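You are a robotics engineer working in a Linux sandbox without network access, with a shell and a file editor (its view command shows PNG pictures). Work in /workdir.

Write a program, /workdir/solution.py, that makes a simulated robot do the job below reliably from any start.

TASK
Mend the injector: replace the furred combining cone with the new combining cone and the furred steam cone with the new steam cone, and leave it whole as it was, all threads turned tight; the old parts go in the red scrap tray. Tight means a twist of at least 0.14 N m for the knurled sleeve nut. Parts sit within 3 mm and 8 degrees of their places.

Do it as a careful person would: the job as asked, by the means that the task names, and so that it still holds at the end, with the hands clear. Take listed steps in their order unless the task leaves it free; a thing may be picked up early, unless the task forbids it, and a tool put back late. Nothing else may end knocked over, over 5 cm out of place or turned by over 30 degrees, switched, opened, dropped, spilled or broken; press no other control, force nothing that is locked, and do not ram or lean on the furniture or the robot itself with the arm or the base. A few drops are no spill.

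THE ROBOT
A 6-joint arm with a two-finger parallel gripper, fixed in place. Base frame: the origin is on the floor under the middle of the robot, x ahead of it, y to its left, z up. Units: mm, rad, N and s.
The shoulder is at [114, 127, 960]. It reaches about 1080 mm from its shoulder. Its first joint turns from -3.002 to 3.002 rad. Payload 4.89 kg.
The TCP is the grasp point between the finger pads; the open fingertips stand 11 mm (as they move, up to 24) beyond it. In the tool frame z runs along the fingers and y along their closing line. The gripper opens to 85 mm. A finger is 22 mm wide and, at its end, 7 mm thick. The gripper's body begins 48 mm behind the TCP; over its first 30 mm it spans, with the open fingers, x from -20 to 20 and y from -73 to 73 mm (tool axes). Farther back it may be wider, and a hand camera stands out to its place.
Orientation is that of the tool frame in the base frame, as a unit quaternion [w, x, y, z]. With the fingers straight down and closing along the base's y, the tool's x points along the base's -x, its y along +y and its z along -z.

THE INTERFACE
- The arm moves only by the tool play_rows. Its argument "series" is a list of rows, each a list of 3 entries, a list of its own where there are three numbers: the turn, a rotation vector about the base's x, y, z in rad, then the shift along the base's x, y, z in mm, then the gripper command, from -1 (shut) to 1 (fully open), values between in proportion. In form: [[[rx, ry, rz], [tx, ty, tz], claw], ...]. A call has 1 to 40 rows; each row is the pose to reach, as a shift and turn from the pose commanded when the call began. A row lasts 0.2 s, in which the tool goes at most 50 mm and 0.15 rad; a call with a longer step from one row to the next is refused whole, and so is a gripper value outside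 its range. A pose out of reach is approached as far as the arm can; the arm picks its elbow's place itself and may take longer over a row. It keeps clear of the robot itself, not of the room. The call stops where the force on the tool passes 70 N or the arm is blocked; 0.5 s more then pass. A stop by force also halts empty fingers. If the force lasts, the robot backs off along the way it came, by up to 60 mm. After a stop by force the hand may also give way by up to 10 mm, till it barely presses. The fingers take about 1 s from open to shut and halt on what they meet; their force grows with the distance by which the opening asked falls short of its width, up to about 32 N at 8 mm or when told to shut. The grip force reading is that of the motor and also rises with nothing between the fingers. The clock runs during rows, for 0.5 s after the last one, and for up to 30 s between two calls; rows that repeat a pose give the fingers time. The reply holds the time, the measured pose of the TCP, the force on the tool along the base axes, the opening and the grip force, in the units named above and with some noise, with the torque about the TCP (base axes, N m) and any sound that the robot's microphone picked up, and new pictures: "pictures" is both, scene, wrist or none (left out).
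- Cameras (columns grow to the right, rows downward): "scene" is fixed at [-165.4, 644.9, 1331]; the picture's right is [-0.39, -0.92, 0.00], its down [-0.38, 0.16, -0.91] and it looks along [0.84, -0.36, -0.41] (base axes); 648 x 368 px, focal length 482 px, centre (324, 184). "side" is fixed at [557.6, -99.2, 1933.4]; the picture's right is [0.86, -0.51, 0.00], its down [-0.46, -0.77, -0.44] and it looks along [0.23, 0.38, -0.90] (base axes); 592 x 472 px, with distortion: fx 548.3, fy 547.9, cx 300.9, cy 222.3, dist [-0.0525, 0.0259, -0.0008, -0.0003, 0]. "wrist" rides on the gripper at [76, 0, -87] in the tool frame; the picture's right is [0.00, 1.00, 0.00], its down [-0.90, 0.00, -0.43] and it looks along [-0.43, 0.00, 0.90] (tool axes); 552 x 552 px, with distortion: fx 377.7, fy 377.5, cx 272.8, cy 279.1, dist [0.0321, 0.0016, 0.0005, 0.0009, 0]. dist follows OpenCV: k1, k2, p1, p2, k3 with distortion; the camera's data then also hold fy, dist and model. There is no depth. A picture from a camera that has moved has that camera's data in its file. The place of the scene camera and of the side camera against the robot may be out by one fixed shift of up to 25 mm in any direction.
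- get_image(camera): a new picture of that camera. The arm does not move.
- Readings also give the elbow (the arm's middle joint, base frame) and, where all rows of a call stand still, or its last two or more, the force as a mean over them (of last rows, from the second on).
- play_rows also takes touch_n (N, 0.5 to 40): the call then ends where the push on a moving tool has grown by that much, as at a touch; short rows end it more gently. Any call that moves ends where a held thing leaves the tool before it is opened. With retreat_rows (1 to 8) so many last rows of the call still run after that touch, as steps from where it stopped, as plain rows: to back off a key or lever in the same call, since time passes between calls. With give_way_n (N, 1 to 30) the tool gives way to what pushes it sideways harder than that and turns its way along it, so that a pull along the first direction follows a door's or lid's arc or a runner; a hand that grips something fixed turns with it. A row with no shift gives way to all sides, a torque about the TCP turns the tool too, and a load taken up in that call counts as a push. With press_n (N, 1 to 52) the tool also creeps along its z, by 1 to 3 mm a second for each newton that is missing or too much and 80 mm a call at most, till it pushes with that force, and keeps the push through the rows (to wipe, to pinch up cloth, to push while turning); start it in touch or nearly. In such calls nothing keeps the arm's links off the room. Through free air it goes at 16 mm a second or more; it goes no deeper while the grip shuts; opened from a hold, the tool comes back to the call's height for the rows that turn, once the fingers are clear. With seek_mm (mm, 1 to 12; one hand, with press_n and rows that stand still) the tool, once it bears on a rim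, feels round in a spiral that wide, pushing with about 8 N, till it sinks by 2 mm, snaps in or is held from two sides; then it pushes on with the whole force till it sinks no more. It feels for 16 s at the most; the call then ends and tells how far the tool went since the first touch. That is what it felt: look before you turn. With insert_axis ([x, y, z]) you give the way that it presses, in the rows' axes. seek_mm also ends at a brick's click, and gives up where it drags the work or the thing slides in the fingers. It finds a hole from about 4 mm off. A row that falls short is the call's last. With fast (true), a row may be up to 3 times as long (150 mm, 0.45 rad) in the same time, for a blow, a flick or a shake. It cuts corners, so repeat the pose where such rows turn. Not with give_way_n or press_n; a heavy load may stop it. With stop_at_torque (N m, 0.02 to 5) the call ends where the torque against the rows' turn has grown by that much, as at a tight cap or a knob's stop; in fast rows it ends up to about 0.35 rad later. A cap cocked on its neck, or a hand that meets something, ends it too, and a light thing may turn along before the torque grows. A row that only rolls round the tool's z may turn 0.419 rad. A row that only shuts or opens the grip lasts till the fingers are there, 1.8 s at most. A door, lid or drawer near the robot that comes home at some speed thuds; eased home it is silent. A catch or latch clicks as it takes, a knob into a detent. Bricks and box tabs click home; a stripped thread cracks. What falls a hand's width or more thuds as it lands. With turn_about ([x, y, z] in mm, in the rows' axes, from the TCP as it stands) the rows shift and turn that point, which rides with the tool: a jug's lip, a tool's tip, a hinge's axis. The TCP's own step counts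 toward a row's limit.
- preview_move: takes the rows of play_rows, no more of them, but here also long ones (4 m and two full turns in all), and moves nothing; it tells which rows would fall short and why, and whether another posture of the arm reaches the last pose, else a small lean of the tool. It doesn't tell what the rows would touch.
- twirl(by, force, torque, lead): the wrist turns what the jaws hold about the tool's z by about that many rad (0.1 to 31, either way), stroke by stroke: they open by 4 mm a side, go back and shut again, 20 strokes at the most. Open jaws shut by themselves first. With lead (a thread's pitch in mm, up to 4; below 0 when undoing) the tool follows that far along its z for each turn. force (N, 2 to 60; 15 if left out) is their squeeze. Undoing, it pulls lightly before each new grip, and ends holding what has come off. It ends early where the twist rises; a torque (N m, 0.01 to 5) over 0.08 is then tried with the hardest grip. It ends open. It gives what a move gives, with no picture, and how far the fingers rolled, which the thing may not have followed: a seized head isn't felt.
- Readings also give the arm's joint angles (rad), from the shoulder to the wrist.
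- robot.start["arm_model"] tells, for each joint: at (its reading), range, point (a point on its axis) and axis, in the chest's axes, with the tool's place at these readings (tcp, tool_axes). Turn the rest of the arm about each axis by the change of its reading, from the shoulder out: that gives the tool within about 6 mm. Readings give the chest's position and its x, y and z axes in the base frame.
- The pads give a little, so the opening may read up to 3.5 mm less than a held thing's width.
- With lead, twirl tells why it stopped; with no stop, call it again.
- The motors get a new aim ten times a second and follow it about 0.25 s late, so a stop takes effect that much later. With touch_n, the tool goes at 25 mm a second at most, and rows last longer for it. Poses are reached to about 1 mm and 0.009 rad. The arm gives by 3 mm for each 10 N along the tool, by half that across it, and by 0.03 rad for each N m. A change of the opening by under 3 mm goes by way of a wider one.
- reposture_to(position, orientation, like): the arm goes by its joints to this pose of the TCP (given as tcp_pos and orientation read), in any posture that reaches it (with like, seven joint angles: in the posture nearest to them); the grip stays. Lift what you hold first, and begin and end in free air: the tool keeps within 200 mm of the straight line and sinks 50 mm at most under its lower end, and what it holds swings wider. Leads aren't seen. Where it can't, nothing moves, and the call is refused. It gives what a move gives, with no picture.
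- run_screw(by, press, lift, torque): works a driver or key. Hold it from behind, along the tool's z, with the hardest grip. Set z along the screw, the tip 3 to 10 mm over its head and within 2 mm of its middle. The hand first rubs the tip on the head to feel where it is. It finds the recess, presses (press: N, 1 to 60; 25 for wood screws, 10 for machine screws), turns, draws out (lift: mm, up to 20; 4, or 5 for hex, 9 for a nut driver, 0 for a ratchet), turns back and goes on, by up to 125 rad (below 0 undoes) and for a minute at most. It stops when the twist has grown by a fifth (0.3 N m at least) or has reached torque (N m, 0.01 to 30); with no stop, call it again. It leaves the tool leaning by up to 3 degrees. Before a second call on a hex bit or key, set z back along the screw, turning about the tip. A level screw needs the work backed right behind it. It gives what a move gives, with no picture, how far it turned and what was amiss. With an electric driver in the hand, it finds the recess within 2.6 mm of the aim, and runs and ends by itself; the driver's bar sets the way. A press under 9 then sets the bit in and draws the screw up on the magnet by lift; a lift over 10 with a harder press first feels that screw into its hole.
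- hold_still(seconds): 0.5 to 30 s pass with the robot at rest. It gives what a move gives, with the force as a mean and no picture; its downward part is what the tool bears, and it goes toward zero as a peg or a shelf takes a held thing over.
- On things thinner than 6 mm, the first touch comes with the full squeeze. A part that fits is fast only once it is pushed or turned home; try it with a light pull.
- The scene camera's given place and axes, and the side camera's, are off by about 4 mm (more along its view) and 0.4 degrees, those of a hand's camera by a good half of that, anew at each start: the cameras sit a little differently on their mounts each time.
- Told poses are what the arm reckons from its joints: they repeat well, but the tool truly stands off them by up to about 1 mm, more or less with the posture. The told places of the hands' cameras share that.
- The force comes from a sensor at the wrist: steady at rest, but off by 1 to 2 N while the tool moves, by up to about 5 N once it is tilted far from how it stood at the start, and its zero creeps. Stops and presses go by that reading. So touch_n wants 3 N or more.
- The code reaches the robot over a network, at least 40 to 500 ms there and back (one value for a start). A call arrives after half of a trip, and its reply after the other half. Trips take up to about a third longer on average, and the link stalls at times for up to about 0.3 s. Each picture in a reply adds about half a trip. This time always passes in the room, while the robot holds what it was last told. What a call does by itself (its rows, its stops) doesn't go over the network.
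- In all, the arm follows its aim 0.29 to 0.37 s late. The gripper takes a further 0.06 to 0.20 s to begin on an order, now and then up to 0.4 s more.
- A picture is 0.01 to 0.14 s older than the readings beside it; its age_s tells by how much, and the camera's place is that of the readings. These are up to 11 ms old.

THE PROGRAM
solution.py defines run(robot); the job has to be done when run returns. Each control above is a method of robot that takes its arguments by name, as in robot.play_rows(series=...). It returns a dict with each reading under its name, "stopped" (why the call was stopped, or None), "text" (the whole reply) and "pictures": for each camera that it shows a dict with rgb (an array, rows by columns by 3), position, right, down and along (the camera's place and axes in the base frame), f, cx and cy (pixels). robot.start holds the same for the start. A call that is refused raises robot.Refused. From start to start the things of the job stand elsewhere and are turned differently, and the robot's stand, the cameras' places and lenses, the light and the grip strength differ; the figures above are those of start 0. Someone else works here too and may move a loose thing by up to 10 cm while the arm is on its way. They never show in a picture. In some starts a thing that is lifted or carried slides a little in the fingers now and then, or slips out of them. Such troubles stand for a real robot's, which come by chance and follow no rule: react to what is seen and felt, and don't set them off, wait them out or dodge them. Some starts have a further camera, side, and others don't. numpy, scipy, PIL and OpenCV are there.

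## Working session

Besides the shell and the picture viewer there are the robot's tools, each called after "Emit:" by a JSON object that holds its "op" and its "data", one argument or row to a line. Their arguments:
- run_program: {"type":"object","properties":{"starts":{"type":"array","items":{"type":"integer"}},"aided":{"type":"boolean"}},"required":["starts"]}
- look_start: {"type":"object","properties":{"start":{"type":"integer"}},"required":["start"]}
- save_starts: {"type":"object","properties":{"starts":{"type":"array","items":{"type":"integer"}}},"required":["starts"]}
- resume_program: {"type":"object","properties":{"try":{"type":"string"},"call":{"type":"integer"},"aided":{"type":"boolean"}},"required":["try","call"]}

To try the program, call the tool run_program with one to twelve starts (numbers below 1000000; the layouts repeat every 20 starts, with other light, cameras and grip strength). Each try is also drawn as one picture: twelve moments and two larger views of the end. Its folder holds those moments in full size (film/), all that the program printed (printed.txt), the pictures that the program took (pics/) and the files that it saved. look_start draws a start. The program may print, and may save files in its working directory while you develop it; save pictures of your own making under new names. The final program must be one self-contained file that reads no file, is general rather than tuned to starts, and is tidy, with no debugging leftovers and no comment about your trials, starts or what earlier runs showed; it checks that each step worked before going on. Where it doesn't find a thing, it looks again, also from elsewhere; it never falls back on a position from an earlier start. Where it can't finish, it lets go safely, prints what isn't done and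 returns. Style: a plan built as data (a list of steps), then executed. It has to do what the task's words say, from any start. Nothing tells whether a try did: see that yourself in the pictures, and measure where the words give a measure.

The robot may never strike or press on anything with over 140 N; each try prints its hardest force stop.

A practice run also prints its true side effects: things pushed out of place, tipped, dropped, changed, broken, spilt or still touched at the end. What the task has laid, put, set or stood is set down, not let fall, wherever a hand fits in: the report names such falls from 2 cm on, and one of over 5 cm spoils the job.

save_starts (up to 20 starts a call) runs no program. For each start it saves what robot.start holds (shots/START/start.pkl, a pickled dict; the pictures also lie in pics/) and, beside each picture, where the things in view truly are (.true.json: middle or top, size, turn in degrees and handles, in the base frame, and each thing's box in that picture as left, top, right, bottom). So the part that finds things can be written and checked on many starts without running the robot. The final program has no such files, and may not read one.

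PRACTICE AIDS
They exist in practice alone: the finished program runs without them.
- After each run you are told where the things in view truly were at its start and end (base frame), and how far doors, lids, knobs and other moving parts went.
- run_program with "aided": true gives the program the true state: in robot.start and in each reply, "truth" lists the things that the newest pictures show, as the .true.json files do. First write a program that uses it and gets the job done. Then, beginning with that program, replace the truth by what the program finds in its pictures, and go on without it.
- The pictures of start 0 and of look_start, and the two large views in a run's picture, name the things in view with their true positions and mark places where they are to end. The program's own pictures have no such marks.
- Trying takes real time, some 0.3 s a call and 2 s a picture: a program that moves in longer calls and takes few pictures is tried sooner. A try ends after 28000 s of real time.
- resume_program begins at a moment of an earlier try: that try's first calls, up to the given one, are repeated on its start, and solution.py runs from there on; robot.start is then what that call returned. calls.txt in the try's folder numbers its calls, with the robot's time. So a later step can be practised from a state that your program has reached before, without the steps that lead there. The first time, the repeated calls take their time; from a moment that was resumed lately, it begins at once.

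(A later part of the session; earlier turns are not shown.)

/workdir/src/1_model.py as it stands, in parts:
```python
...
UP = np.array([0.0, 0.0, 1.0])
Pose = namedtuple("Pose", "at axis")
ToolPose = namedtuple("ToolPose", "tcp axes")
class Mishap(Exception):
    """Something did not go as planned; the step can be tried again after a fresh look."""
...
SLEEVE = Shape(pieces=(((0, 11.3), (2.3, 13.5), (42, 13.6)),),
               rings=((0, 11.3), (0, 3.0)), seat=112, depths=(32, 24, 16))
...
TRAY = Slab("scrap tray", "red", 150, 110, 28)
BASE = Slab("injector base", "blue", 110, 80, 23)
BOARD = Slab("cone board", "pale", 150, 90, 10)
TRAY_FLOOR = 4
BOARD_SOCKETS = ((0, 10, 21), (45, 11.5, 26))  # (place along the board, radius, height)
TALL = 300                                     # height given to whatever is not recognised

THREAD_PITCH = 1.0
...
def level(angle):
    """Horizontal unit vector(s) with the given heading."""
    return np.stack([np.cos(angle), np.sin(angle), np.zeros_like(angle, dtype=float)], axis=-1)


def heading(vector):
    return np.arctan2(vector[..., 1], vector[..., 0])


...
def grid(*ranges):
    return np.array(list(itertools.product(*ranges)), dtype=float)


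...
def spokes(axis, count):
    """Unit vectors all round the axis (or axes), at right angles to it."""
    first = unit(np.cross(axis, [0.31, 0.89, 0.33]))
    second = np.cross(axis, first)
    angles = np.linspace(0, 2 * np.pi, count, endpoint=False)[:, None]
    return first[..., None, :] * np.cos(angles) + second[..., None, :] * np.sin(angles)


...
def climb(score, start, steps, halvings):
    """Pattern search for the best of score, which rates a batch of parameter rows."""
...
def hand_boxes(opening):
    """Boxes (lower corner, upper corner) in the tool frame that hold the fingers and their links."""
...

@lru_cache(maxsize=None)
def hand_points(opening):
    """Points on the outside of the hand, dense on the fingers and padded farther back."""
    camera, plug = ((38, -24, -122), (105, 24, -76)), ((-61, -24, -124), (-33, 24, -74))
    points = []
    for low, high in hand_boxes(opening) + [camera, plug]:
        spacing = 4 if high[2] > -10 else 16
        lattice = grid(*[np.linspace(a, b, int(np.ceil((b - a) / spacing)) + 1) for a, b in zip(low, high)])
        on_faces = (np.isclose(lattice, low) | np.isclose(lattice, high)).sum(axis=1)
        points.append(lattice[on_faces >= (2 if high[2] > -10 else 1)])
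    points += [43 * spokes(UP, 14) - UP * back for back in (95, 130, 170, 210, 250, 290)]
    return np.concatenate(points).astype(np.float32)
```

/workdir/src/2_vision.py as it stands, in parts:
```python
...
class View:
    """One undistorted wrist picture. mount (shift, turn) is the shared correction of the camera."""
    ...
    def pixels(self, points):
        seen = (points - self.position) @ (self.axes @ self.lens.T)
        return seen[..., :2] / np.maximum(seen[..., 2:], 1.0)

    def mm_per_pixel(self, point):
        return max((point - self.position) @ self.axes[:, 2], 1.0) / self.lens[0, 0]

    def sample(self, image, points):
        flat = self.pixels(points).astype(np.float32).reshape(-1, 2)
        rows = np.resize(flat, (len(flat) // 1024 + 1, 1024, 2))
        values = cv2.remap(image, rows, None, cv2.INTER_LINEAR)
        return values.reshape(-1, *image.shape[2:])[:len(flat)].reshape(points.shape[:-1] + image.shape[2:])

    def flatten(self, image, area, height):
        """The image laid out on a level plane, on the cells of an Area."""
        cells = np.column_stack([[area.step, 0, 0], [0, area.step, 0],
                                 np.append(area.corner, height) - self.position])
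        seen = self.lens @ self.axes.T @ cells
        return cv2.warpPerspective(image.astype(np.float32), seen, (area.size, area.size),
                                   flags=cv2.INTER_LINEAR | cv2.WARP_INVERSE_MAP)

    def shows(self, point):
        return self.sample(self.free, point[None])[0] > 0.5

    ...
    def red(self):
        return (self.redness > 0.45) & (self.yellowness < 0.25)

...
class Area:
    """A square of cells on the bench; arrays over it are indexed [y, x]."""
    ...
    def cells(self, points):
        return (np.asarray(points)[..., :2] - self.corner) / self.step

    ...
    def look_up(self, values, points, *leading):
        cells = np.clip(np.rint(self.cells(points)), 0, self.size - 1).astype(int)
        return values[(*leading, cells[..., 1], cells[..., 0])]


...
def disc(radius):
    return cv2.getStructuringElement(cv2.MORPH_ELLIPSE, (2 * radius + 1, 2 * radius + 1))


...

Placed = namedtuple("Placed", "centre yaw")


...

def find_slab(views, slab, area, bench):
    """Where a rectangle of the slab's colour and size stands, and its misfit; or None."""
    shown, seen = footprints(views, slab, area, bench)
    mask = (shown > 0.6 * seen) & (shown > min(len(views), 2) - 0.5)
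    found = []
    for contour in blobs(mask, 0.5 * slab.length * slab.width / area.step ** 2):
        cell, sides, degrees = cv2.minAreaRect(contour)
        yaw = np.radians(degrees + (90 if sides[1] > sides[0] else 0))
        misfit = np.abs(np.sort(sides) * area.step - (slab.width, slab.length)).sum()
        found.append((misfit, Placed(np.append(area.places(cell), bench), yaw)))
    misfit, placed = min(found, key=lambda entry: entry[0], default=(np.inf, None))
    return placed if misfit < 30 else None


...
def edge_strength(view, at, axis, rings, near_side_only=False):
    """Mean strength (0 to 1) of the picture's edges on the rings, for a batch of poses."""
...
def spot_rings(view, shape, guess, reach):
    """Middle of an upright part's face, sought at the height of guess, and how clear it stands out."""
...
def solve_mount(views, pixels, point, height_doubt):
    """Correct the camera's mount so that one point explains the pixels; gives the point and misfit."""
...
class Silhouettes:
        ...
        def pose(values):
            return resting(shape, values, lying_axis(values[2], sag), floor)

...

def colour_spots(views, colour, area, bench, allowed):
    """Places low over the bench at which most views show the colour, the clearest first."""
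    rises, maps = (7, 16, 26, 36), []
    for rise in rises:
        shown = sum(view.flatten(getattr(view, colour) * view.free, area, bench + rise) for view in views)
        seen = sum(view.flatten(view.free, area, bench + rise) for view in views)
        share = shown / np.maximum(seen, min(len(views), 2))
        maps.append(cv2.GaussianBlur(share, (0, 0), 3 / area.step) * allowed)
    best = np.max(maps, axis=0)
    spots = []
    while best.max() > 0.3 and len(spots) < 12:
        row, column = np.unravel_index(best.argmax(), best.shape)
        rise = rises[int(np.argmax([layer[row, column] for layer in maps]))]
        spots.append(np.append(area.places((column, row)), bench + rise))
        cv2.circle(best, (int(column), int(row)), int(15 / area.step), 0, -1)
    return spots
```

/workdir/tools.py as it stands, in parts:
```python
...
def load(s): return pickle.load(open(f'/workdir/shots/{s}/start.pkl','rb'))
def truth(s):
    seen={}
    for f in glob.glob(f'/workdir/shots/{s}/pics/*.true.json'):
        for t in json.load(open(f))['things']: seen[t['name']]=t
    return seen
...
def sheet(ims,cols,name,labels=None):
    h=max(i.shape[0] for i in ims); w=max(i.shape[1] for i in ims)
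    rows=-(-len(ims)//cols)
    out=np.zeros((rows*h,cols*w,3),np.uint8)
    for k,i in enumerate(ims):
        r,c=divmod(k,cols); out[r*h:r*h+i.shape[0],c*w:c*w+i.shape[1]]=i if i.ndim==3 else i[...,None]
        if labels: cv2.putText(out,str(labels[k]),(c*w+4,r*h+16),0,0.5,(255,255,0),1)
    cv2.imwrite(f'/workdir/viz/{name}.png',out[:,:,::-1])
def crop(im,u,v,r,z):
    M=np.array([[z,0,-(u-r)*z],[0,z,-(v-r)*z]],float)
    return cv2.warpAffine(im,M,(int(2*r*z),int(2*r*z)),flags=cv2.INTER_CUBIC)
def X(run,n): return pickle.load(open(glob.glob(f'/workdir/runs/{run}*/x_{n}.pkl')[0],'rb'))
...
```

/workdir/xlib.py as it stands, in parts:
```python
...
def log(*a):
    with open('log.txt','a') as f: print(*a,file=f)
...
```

View /workdir/viz/s.png

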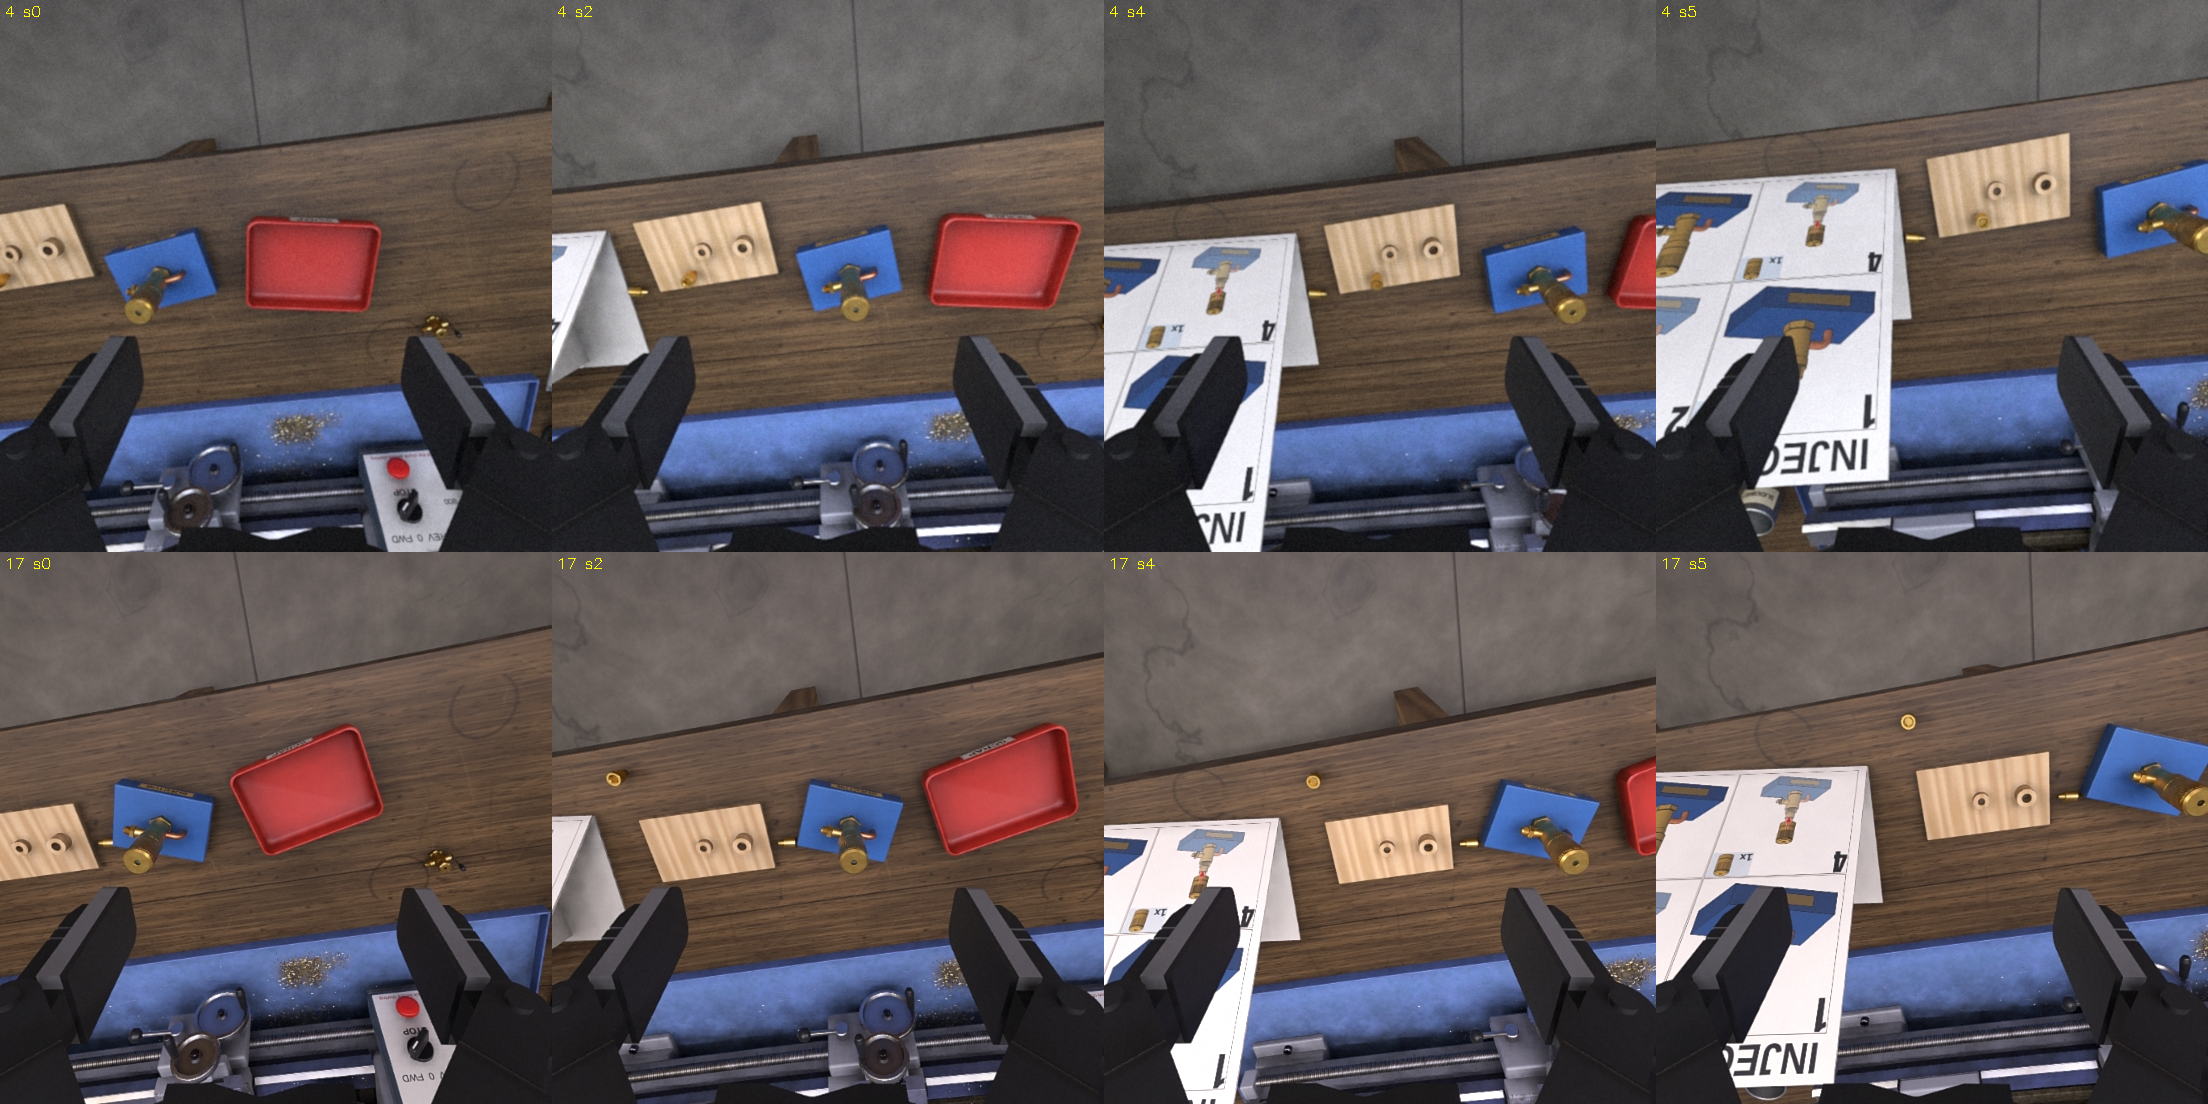

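View /workdir/viz/top0.png

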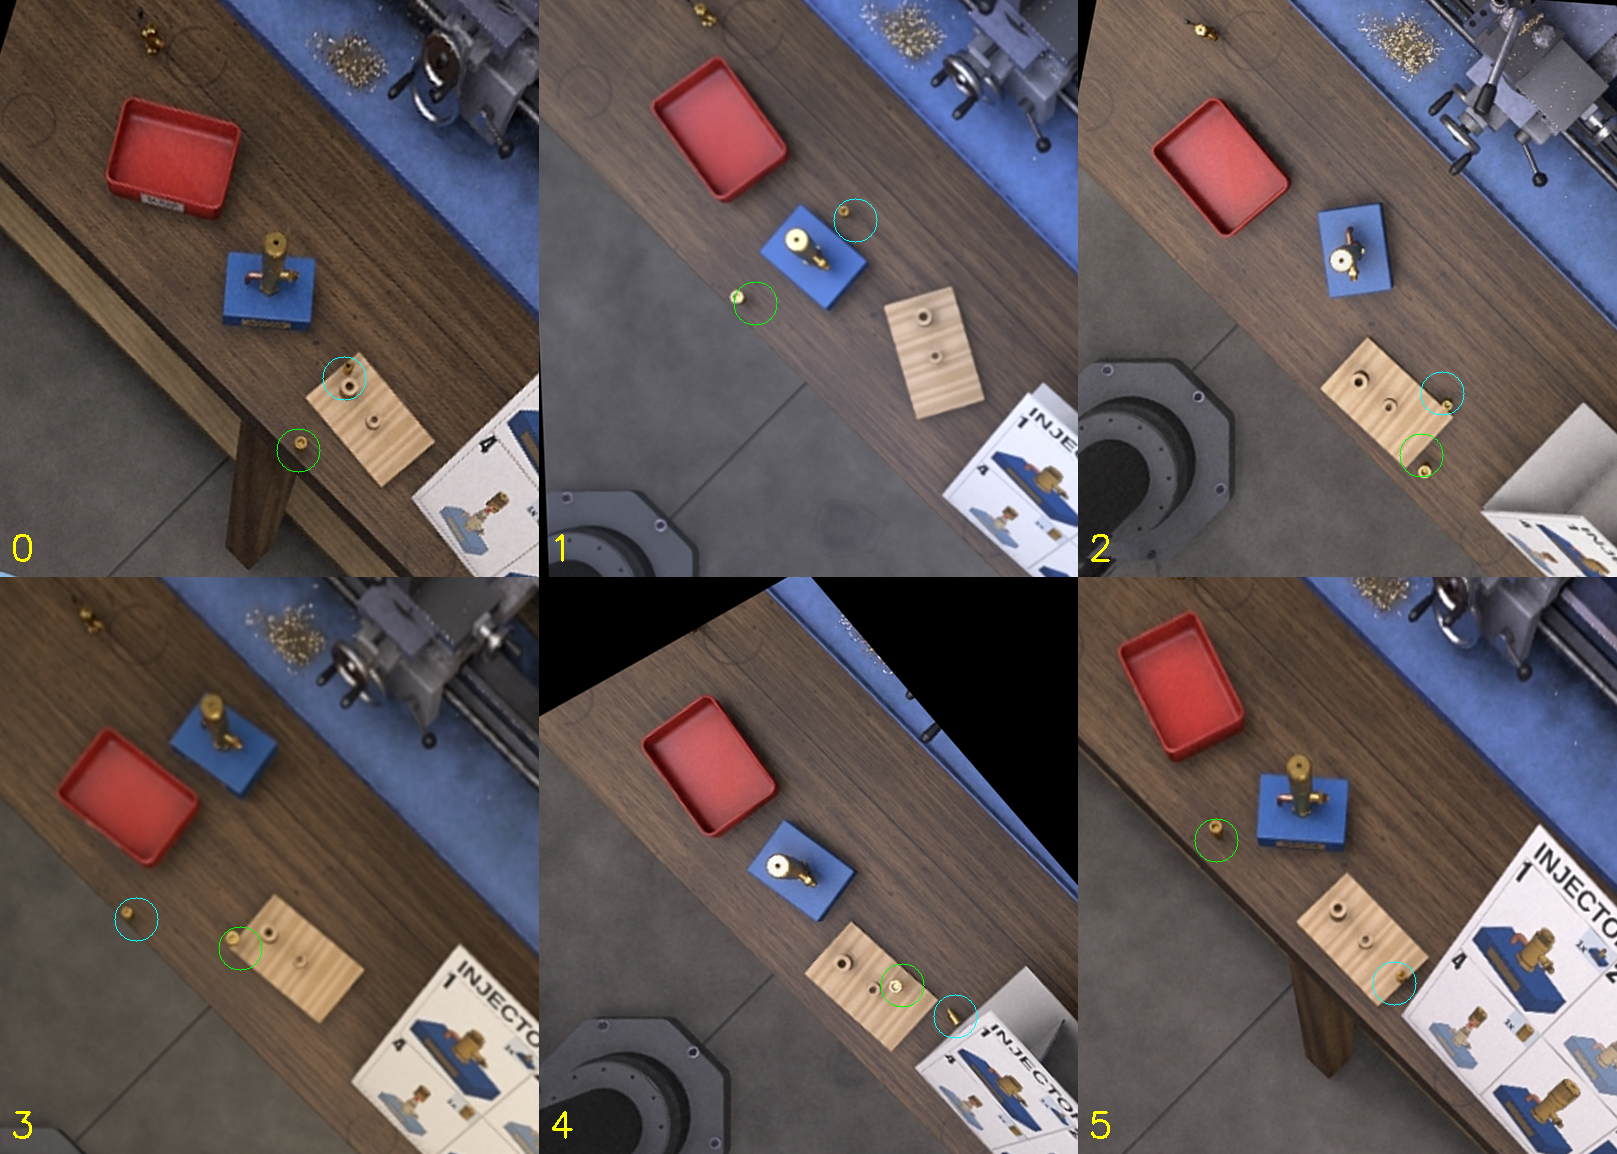

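```bash
cd /workdir && ls runs/003_start0 runs/004_start0 runs/005_start0 | tr '\n' ' '; echo; grep -i -n "twirl\|thread\|twist" runs/00[345]*/log.txt | cut -c1-520; python3 -c "
from tools import *
ims=[];lab=[]
for r,ns in (('003',['t0','t1','a','b']),('004',['s0','s1','s2','s3','c0','c2','c3','b0']),('005',['i0','i1','j0','j1','k0','k1'])):
    for n in ns:
        try: ims.append(crop(X(r,n)['pic']['rgb'],273,330,110,1.6));lab.append(r+n)
        except Exception as e: print(r,n,e)
sheet(ims,6,'s',lab)
"
```

```text
runs/003_start0: calls.txt film film.png log.txt pics printed.txt solution.py x_a.pkl x_b.pkl x_c.pkl x_d.pkl x_e.pkl x_f.pkl x_g.pkl x_t0.pkl x_t1.pkl  runs/004_start0: calls.txt film film.png log.txt pics printed.txt solution.py x_b0.pkl x_b1.pkl x_c0.pkl x_c1.pkl x_c2.pkl x_c3.pkl x_c4.pkl x_c5.pkl x_n0.pkl x_n1.pkl x_n2.pkl x_n3.pkl x_n4.pkl x_s0.pkl x_s1.pkl x_s2.pkl x_s3.pkl  runs/005_start0: calls.txt film film.png log.txt pics printed.txt solution.py x_i0.pkl x_i1.pkl x_i2.pkl x_j0.pkl x_j1.pkl x_j2.pkl x_k0.pkl x_k1.pkl x_k2.pkl x_k3.pkl x_m0.pkl x_m1.pkl x_m2.pkl x_m3.pkl x_t0.pkl x_t1.pkl x_t2.pkl x_u0.pkl x_u1.pkl x_u2.pkl 
runs/003_start0/log.txt:1:twirl | t: 123.0 pos: [648.6, 508.9, 965.7] force: [-0.2, 0.6, -0.1] mean force: [-0.13, 0.42, -0.13] torque: [-0.09, -0.03, -0.01] width: 41.6 grasp_force: 0.0 fingers rolled: -12.008 strokes: 5 
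runs/003_start0/log.txt:3:twirl | t: 170.9 pos: [649.6, 509.0, 971.8] force: [0.3, -0.2, -1.2] torque: [0.01, 0.06, -0.02] width: 27.2 grasp_force: 31.9 fingers rolled: -9.599 strokes: 4 stopped: it has come off its thread and is still held 
runs/005_start0/log.txt:41:twirl | t: 326.2 pos: [648.3, 508.8, 969.8] force: [0.6, 0.6, 0.5] mean force: [0.36, 0.16, 0.36] torque: [-0.08, 0.1, 0.0] width: 42.0 grasp_force: 0.2 fingers rolled: 12.008 strokes: 5 
runs/005_start0/log.txt:43:twirl | t: 377.8 pos: [648.6, 508.7, 968.3] force: [0.6, 0.0, 0.4] mean force: [0.67, 0.38, 0.83] torque: [-0.02, 0.09, -0.02] width: 42.0 grasp_force: 0.1 fingers rolled: 12.008 strokes: 5 
runs/005_start0/log.txt:45:twirl | t: 401.2 pos: [648.3, 508.6, 968.1] force: [0.7, 0.0, 0.4] mean force: [0.47, 0.23, 0.35] torque: [-0.01, 0.11, -0.01] width: 42.0 grasp_force: 0.1 fingers rolled: 1.117 strokes: 3 stopped: the twist at the wrist rose to the torque asked for 
```

View /workdir/viz/s.png

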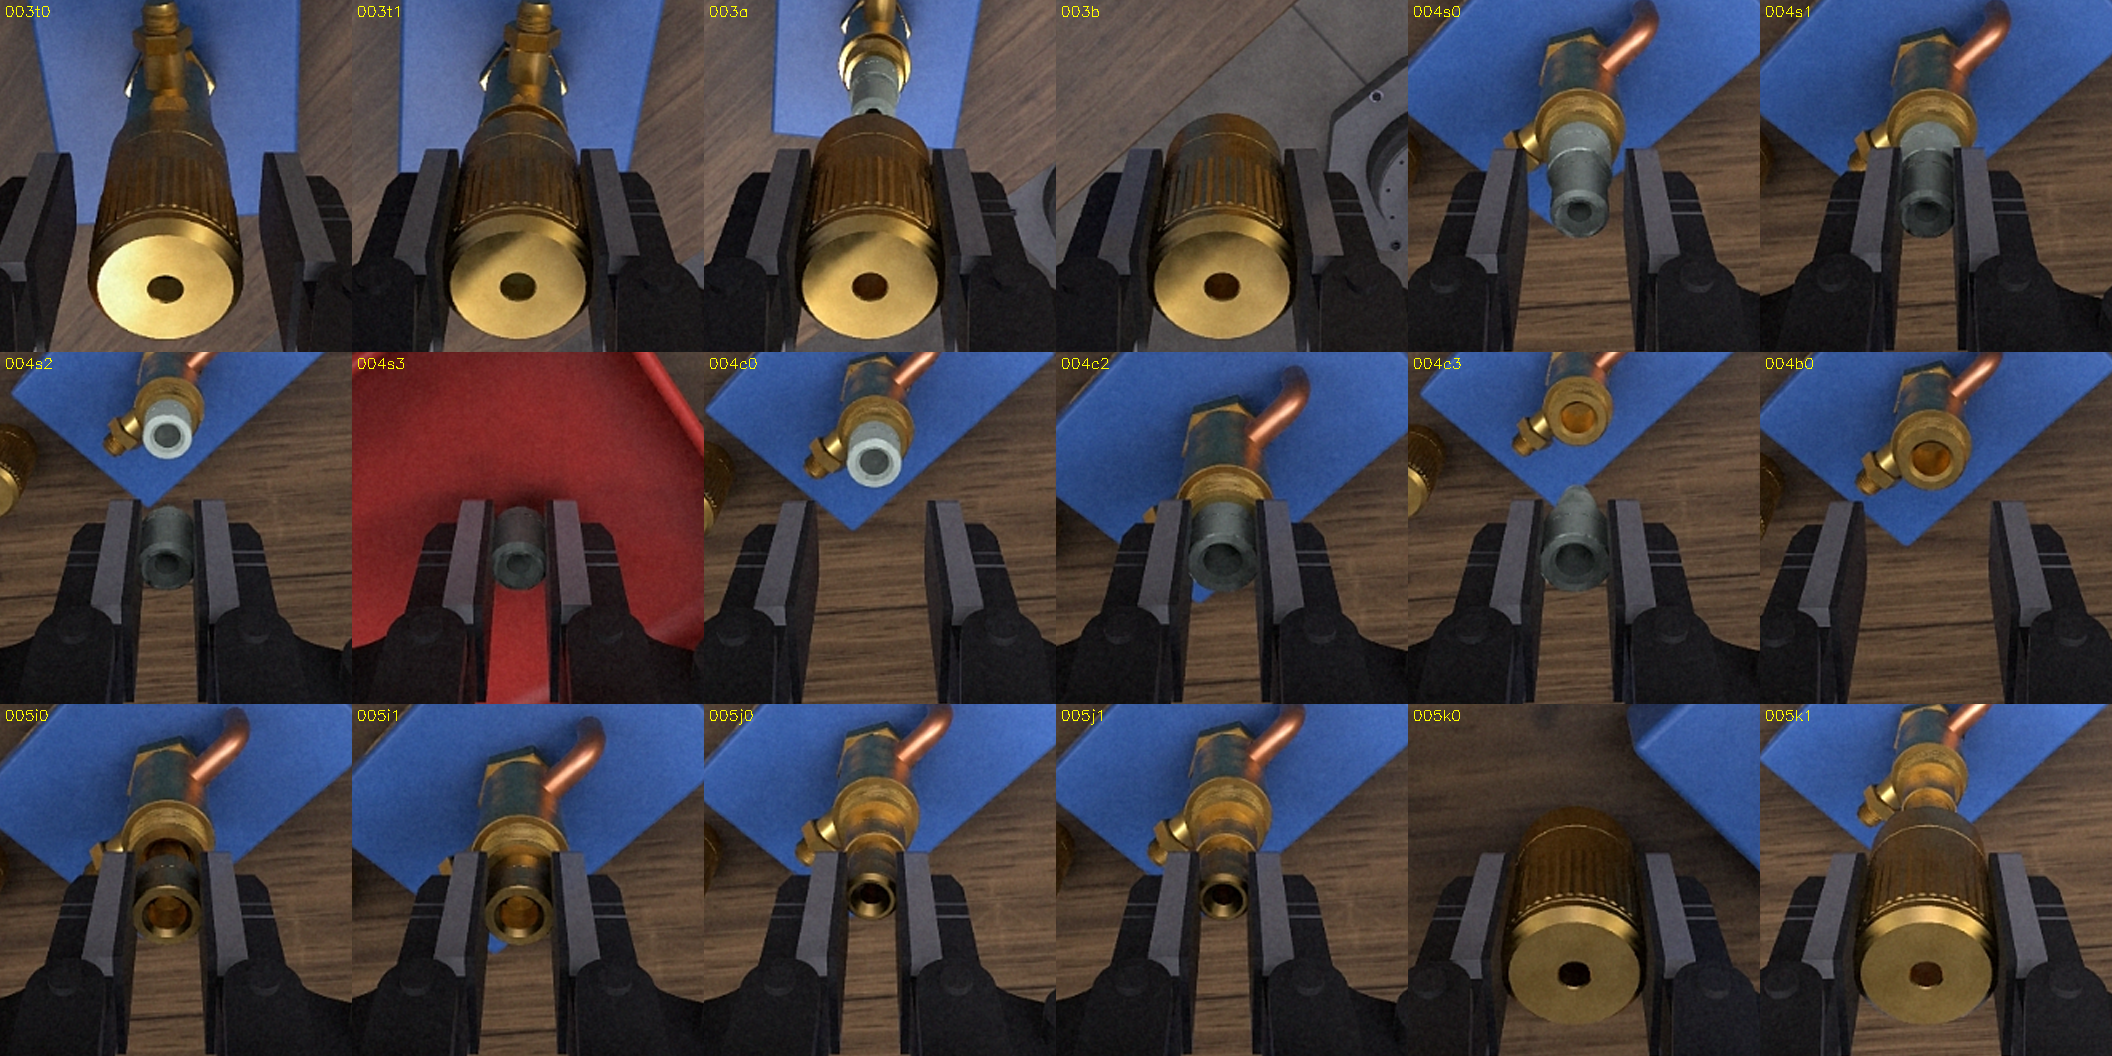

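```bash
cd /workdir && python3 - <<'EOF'
import re
s=open('src/1_model.py').read()
old=s[s.index('@lru_cache(maxsize=None)\ndef hand_points'):]
new='''@lru_cache(maxsize=None)
def hand_points(*openings):
    """Points on the outside of the hand at these openings, dense on the fingers and padded farther back."""
    camera, plug = ((38, -24, -122), (105, 24, -76)), ((-61, -24, -124), (-33, 24, -74))
    pads = [box for opening in openings for box in hand_boxes(opening) if box[1][2] > -10]
    links = [box for box in hand_boxes(max(openings)) if box not in pads]
    points = [43 * spokes(UP, 14) - UP * back for back in (95, 130, 170, 210, 250, 290)]
    for boxes, spacing, faces in ((pads, 4, 2), (links + [camera, plug], 20, 1)):
        for low, high in boxes:
            lattice = grid(*[np.linspace(a, b, int(np.ceil((b - a) / spacing)) + 1) for a, b in zip(low, high)])
            points.append(lattice[(np.isclose(lattice, low) | np.isclose(lattice, high)).sum(axis=1) >= faces])
    return np.concatenate(points).astype(np.float32)


Hold = namedtuple("Hold", "at cant")  # a part in the hand: its face in the tool frame, its axis' angle to the fingers


def held_axis(cant):
    return np.stack([np.sin(cant), np.zeros_like(cant, dtype=float), np.cos(cant)], axis=-1)


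def held_pose(tool, hold):
    return Pose(tool.tcp + tool.axes @ hold.at, tool.axes @ held_axis(hold.cant))


def hold_of(tool, pose):
    at, axis = (pose.at - tool.tcp) @ tool.axes, pose.axis @ tool.axes
    return Hold(at * (1, 0, 1), np.arctan2(axis[0], axis[2]))


def axes_round(axis, closing, cant):
    """Tool axes with the fingers closing along one direction and canted to a part's axis."""
    across, cant = np.cross(closing, axis), np.asarray(cant)[..., None]
    z = axis * np.cos(cant) - across * np.sin(cant)
    return np.stack([np.cross(closing, z), np.broadcast_to(closing, z.shape), z], axis=-1)


def carrying(hold, pose, closing):
    """The tool pose(s) that bring a held part to a pose."""
    axes = axes_round(pose.axis, closing, hold.cant)
    return ToolPose(pose.at - axes @ hold.at, axes)


def shifted(tool, shift):
    return ToolPose(tool.tcp + shift, tool.axes)


def entry(batch, index):
    return type(batch)(*(field[index] for field in batch))


'''
s=s.replace(old,new)
open('src/1_model.py','w').write(s)

s=open('src/2_vision.py').read()
old=s[s.index('def colour_spots'):]
new='''def colour_spots(views, colour, area, bench, allowed):
    """Places low over the bench at which most views show the colour, the clearest first."""
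    rises, maps = (7, 16, 26, 36), []
    for rise in rises:
        shown = sum(view.flatten(getattr(view, colour) * view.free, area, bench + rise) for view in views)
        seen = sum(view.flatten(view.free, area, bench + rise) for view in views)
        maps.append(cv2.GaussianBlur(shown / np.maximum(seen, 2), (0, 0), 3 / area.step) * allowed)
    best = np.max(maps, axis=0)
    spots = []
    while best.max() > 0.3 and len(spots) < 30:
        row, column = np.unravel_index(best.argmax(), best.shape)
        rise = rises[int(np.argmax([layer[row, column] for layer in maps]))]
        spots.append(np.append(area.places((column, row)), bench + rise))
        cv2.circle(best, (int(column), int(row)), int(18 / area.step), 0, -1)
    return spots


def fit_hold(view, shape, hold):
    """How a part really sits in the fingers, from its rings; it may have slid since it was gripped."""
    tool = view.tool

    def strength(rows):
        at = tool.tcp + (hold.at + rows[:, :1] * (1, 0, 0) + rows[:, 1:2] * (0, 0, 1)) @ tool.axes.T
        axis = held_axis(hold.cant + rows[:, 2]) @ tool.axes.T
        face = edge_strength(view, at, axis, shape.rings)
        shoulder = edge_strength(view, at, axis, ((shape.head, shape.radius),), near_side_only=True)
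        return face + 0.3 * shoulder - 0.004 * np.hypot.reduce(rows / (0.5, 1.5, 0.03), axis=1)

    rows = grid(np.arange(-5, 5.1, 0.5), np.arange(-3, 12.1, 1.0), np.arange(-0.4, 0.41, 0.1))
    best, _ = climb(strength, rows[strength(rows).argmax()], (0.25, 0.5, 0.05), 3)
    return Hold(hold.at + (best[0], 0, best[1]), hold.cant + best[2])


'''
s=s.replace(old,new)
s=s.replace("def find_slab(views, slab, area, bench):\n    \"\"\"Where a rectangle of the slab's colour and size stands, and its misfit; or None.\"\"\"","def find_slab(views, slab, area, bench):\n    \"\"\"Where a rectangle of the slab's colour and size stands, or None.\"\"\"")
s=s.replace("key=lambda entry: entry[0], default","key=lambda fit: fit[0], default")
s=s.replace('''Placed = namedtuple("Placed", "centre yaw")
''','''class Placed(namedtuple("Placed", "centre yaw")):
    """Where a slab stands: the middle of its foot and the heading of its long side."""

    def points(self, along, across):
        """Points of its foot on a grid of places along and across it."""
        return self.centre + grid(along, across) @ level(self.yaw + np.array([0, np.pi / 2]))
''')
open('src/2_vision.py','w').write(s)
EOF
cat > src/3_bench.py <<'EOF'
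# ---------------------------------------------------------------- the map of the bench

Post = namedtuple("Post", "top radius")  # an upright cylinder; top is the middle of its upper end


class Bench:
    """What stands where, from a survey: level prisms for large things and posts for small ones."""
    HEIGHT_WEIGHT = 3  # heights are known better than outlines, so a gap above a thing counts more

    def __init__(self, views, centre, height):
        self.views, self.height, self.area = views, height, Area(centre, 480, 1.5)
        self.slabs = {slab: find_slab(views, slab, self.area, height) for slab in (TRAY, BASE, BOARD)}
        for slab in (TRAY, BASE):
            if self.slabs[slab] is None:
                raise Mishap(f"the {slab.name} is not in view")
        self.map_prisms()
        self.sockets = self.find_sockets()
        self.spots = {colour: colour_spots(views, colour, self.area, height, self.searchable)
                      for colour in ("brass", "furred")}
        self.loose = [Post(spot + UP * 14, 10) for spots in self.spots.values() for spot in spots]

    def rectangle(self, slab, length, width):
        mask = np.zeros((self.area.size,) * 2, np.uint8)
        if self.slabs[slab] is not None:
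            corners = self.slabs[slab].points((-length / 2, length / 2), (-width / 2, width / 2))
            cv2.fillConvexPoly(mask, cv2.convexHull((16 * self.area.cells(corners)).astype(np.int32)), 1, shift=4)
        return mask > 0

    def distance_to(self, mask):
        return cv2.distanceTransform((~mask).astype(np.uint8), cv2.DIST_L2, 5) * self.area.step

    def large_patches(self, mask, radius):
        """Those patches of the mask that are somewhere as wide as a disc of this radius."""
        mask = cv2.morphologyEx(mask.astype(np.uint8), cv2.MORPH_OPEN, disc(2))
        _, labels = cv2.connectedComponents(mask)
        return np.isin(labels, np.unique(labels[self.distance_to(mask == 0) > radius]))

    def depth_behind_edge(self, wood):
        """Per cell: how far it lies behind the bench's straight front edge."""
        places = self.area.places(np.moveaxis(np.indices(wood.shape)[::-1], 0, -1))
        normals = level(heading(self.slabs[BASE].centre) + np.arange(-0.9, 0.9, 0.015))[:, :2]
        edges, inner = np.percentile(places[wood][::17] @ normals.T, (0.5, 8), axis=0)
        best = np.argmin(inner - edges)
        return places @ normals[best] - edges[best]

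    def map_prisms(self):
        seen, wood, blue = (sum(view.flatten(view.free * (getattr(view, name) if name else 1), self.area, self.height)
                                for view in self.views) for name in (None, "wood", "blue"))
        plain = self.large_patches((wood > 0.6 * seen) & (seen > 0.9), 20)
        depth = self.depth_behind_edge(plain)
        tray, base, board = (self.rectangle(slab, slab.length, slab.width) for slab in (TRAY, BASE, BOARD))
        inside = self.rectangle(TRAY, TRAY.length - 14, TRAY.width - 14)
        pipes = self.rectangle(BASE, *PIPES[:2])
        off_slabs = self.distance_to(tray | base | board) > 12
        lathe = self.large_patches((blue > 0.6 * seen) & (seen > 0.9) & (self.distance_to(base) > 30), 12)
        tall = self.large_patches((wood < 0.7) & (depth > 5) & off_slabs, 15)
        tall |= self.distance_to(lathe & (depth > 100) & (self.distance_to(~tall) > 0)) < LATHE_OVERHANG
        prisms = ((TRAY_FLOOR, tray), (TRAY.height, tray & ~inside), (BASE.height, base),
                  (PIPES[2], pipes), (BOARD.height, board), (TALL, tall))
        self.rises = np.array([rise for rise, _ in prisms], np.float32)
        self.distances = np.stack([self.distance_to(mask) - self.distance_to(~mask) for _, mask in prisms], axis=-1)
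        self.spare = np.minimum(self.distance_to(~plain), np.minimum(depth, self.distances.min(axis=-1)))
        self.searchable = (depth > -5) & ~self.large_patches((wood < 0.7) & off_slabs, 15) & ~pipes

    def find_sockets(self):
        """The board's sockets; of its two ways round, the one that puts them on dark holes."""
        board = self.slabs[BOARD]
        if board is None:
            return []
        ways = [[Post(board.centre + way * along * level(board.yaw) + UP * rise, radius)
                 for along, radius, rise in BOARD_SOCKETS] for way in (1, -1)]
        return min(ways, key=lambda posts: sum(view.sample(view.bright, posts[-1].top + 2 * spokes(UP, 8)).mean()
                                               for view in self.views if view.shows(board.centre)))

    def floors(self, spot):
        """Heights of the level surfaces on which something at this spot may rest."""
        gaps = self.area.look_up(self.distances, spot)
        rises = [rise for rise, gap in zip(self.rises, gaps) if gap < 8 and rise < TRAY.height]
        return self.height + np.array(rises + ([0] if gaps[:-1].min() > -8 else []), float)

    def in_tray(self, point):
        return self.area.look_up(self.distances, point)[0] < 0

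    def spare_spots(self, near, count):
        """Points on the bare bench with much room round them, not far from a given one."""
        places = near * (1, 1, 0) + grid(*[np.arange(-240, 241, 20)] * 2, [self.height])
        room = np.min([self.area.look_up(self.spare, places)]
                      + [np.hypot(*(places - post.top)[:, :2].T) - post.radius for post in self.loose], axis=0)
        return places[np.argsort(np.linalg.norm(places - near, axis=1) / 15 - np.minimum(room, 55))[:count]]

    def forget_loose(self, point, radius):
        self.loose = [post for post in self.loose if np.hypot(*(post.top - point)[:2]) > radius]

    def clearance(self, points, target=None):
        """Distance of each point from all that stands here, bar the posts at the target."""
        rise = self.HEIGHT_WEIGHT * (points[..., 2] - self.height)
        over = rise[..., None] - self.HEIGHT_WEIGHT * self.rises
        least = np.minimum(rise, np.maximum(self.area.look_up(self.distances, points), over).min(axis=-1))
        column = Post(self.slabs[BASE].centre + UP * COLUMN[1], COLUMN[0])
        for top, radius in self.sockets + self.loose + [column]:
            if target is None or np.hypot(*(top - target)[:2]) > radius - 3:
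                beside = np.hypot(points[..., 0] - top[0], points[..., 1] - top[1]) - radius
                least = np.minimum(least, np.maximum(beside, self.HEIGHT_WEIGHT * (points[..., 2] - top[2])))
        return least

    def tray_stands_still(self, view):
        """Whether the view shows the tray's red all round its rim, where the survey had it."""
        rim = self.slabs[TRAY].points(*[np.linspace(6 - side / 2, side / 2 - 6, 12)
                                        for side in (TRAY.length, TRAY.width)]) + UP * TRAY.height
        shown = view.sample(view.free, rim) > 0.5
        return shown.mean() > 0.4 and view.sample(view.red.astype(np.float32), rim)[shown].mean() > 0.88


EOF
python3 - <<'EOF'
s=open('/workdir/src/1_model.py').read()
s=s.replace('''TALL = 300                                     # height given to whatever is not recognised
''','''PIPES = (84, 22, 62)                           # length, width and height of the injector's branches
COLUMN = (15, 120)                             # radius and height of the injector itself
TALL = 300                                     # height given to whatever is not recognised
LATHE_OVERHANG = 50                            # the handles stand out over the blue drip tray
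''')
open('/workdir/src/1_model.py','w').write(s)
EOF
cat > off.py <<'EOF'
from tools import *
import time
exec(''.join(open(f).read() for f in sorted(glob.glob('/workdir/src/[1-6]*.py'))))
def V(run,n,mount):
    x=X(run,n);l=x['last'];q=l['orientation']
    return View(x['pic'],ToolPose(np.array(l['tcp_pos']),Rotation.from_quat(q[1:]+q[:1]).as_matrix()),l['gripper_width'],mount)
np.set_printoptions(precision=2,suppress=True,linewidth=200)
def draw_bench(b,extra=()):
    num=sum(np.stack([v.flatten(np.exp(v.log[...,c])*v.free,b.area,b.height) for c in range(3)],-1) for v in b.views)
    den=sum(v.flatten(v.free,b.area,b.height) for v in b.views)
    im=np.clip(num/np.maximum(den,1e-3)[...,None],0,255).astype(np.uint8).copy()
    cols=[(255,128,128),(255,255,255),(0,255,255),(255,128,0),(255,255,0),(255,0,255)]
    for k,c in enumerate(cols):
        cv2.drawContours(im,cv2.findContours((b.distances[...,k]<0).astype(np.uint8),cv2.RETR_LIST,cv2.CHAIN_APPROX_SIMPLE)[0],-1,c,1)
    cv2.drawContours(im,cv2.findContours((b.spare>35).astype(np.uint8),cv2.RETR_LIST,cv2.CHAIN_APPROX_SIMPLE)[0],-1,(0,160,0),1)
    for ps,c in ((b.sockets,(0,0,255)),(b.loose,(0,255,0))):
        for p in ps: cv2.circle(im,tuple(int(x) for x in b.area.cells(p.top)),int(p.radius/b.area.step),c,1)
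    for p in extra: cv2.drawMarker(im,tuple(int(x) for x in b.area.cells(p)),(255,255,255),cv2.MARKER_CROSS,5)
    return im[::-1].copy()
EOF
cat > t2.py <<'EOF'
from off import *
ims=[]
for s in (4,9,14,17,25,31):
    run=f'006_start{s}';T=pickle.load(open(f'runs/{run}/truth.pkl','rb'));mount=np.zeros(6)
    nut=np.array(T['knurled sleeve nut']['centre'])+[0,0,21]
    ks=[V(run,f'k{i}',mount) for i in range(7)];ks=[v for v in ks if v.shows(nut) and v.mm_per_pixel(nut)<0.65]
    px=[v.pixels(spot_rings(v,SLEEVE,nut,7)[0]) for v in ks];solve_mount(ks,px,nut,0.2)
    vs=[V(run,f's{i}',mount) for i in range(6)]
    t=time.time();b=Bench(vs,nut,860.);print(s,round(time.time()-t,1),{k:len(v) for k,v in b.spots.items()})
    ims.append(draw_bench(b,b.spare_spots(nut,12)))
sheet(ims,3,'s')
EOF
python3 t2.py
```

```text
4 0.6 {'brass': 14, 'furred': 30}
9 0.6 {'brass': 25, 'furred': 30}
14 0.6 {'brass': 16, 'furred': 30}
17 0.5 {'brass': 14, 'furred': 17}
25 0.5 {'brass': 17, 'furred': 30}
31 0.5 {'brass': 30, 'furred': 30}
```

View /workdir/viz/s.png

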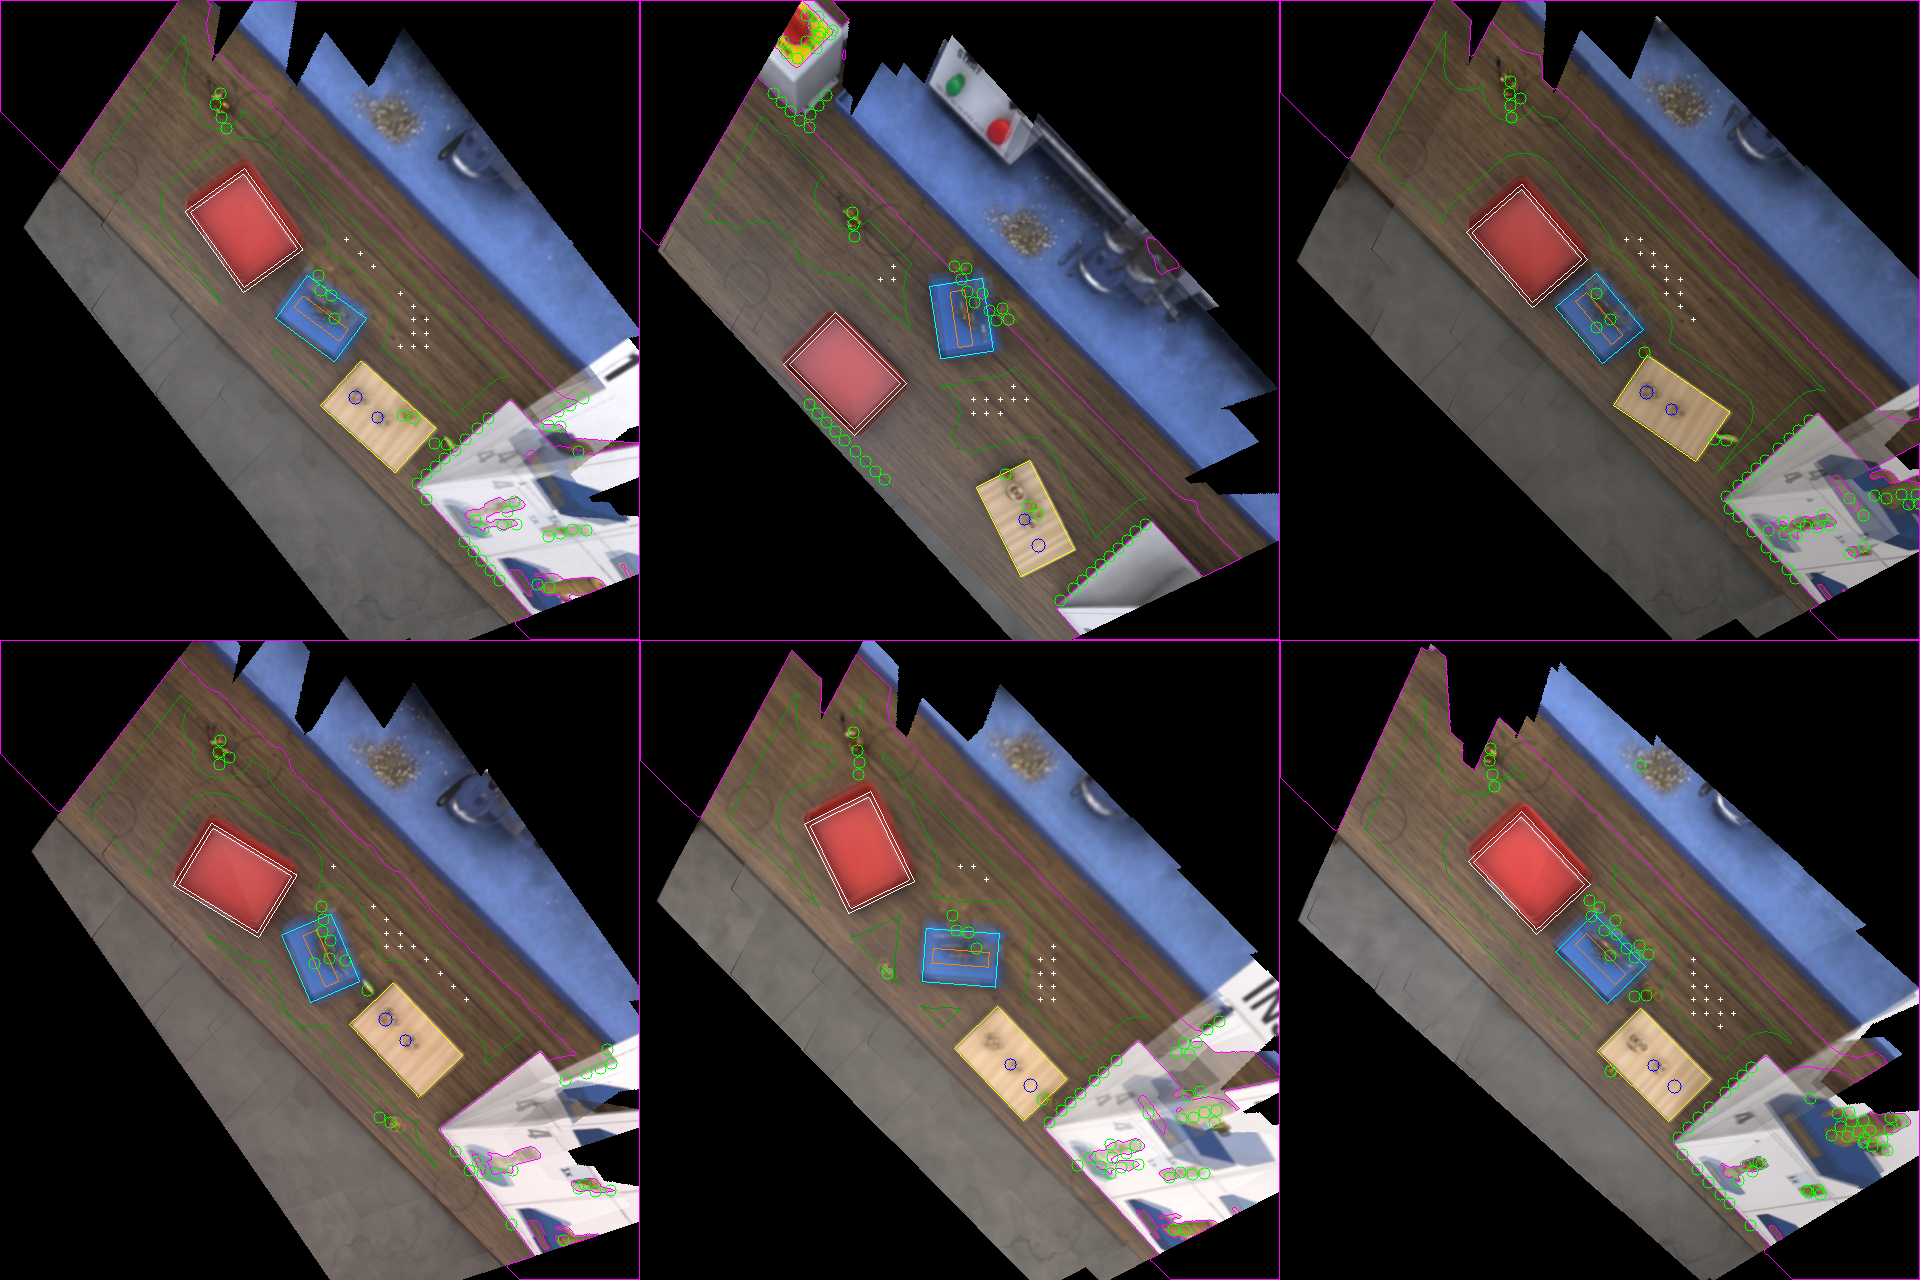

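```bash
cd /workdir && cat > t3.py <<'EOF'
from off import *
ims=[];lab=[]
for s,i in ((9,1),(9,3),(31,3),(25,3)):
    v=V(f'006_start{s}',f's{i}',np.zeros(6))
    rgb=np.clip(np.exp(v.log)-6,0,255).astype(np.uint8)
    ims+= [rgb,np.stack([v.wood*160,v.brass*255,v.furred*255],-1).astype(np.uint8)];lab+=[s,s]
sheet(ims,4,'s',lab)
EOF
python3 t3.py
```

```text
(no output)
```

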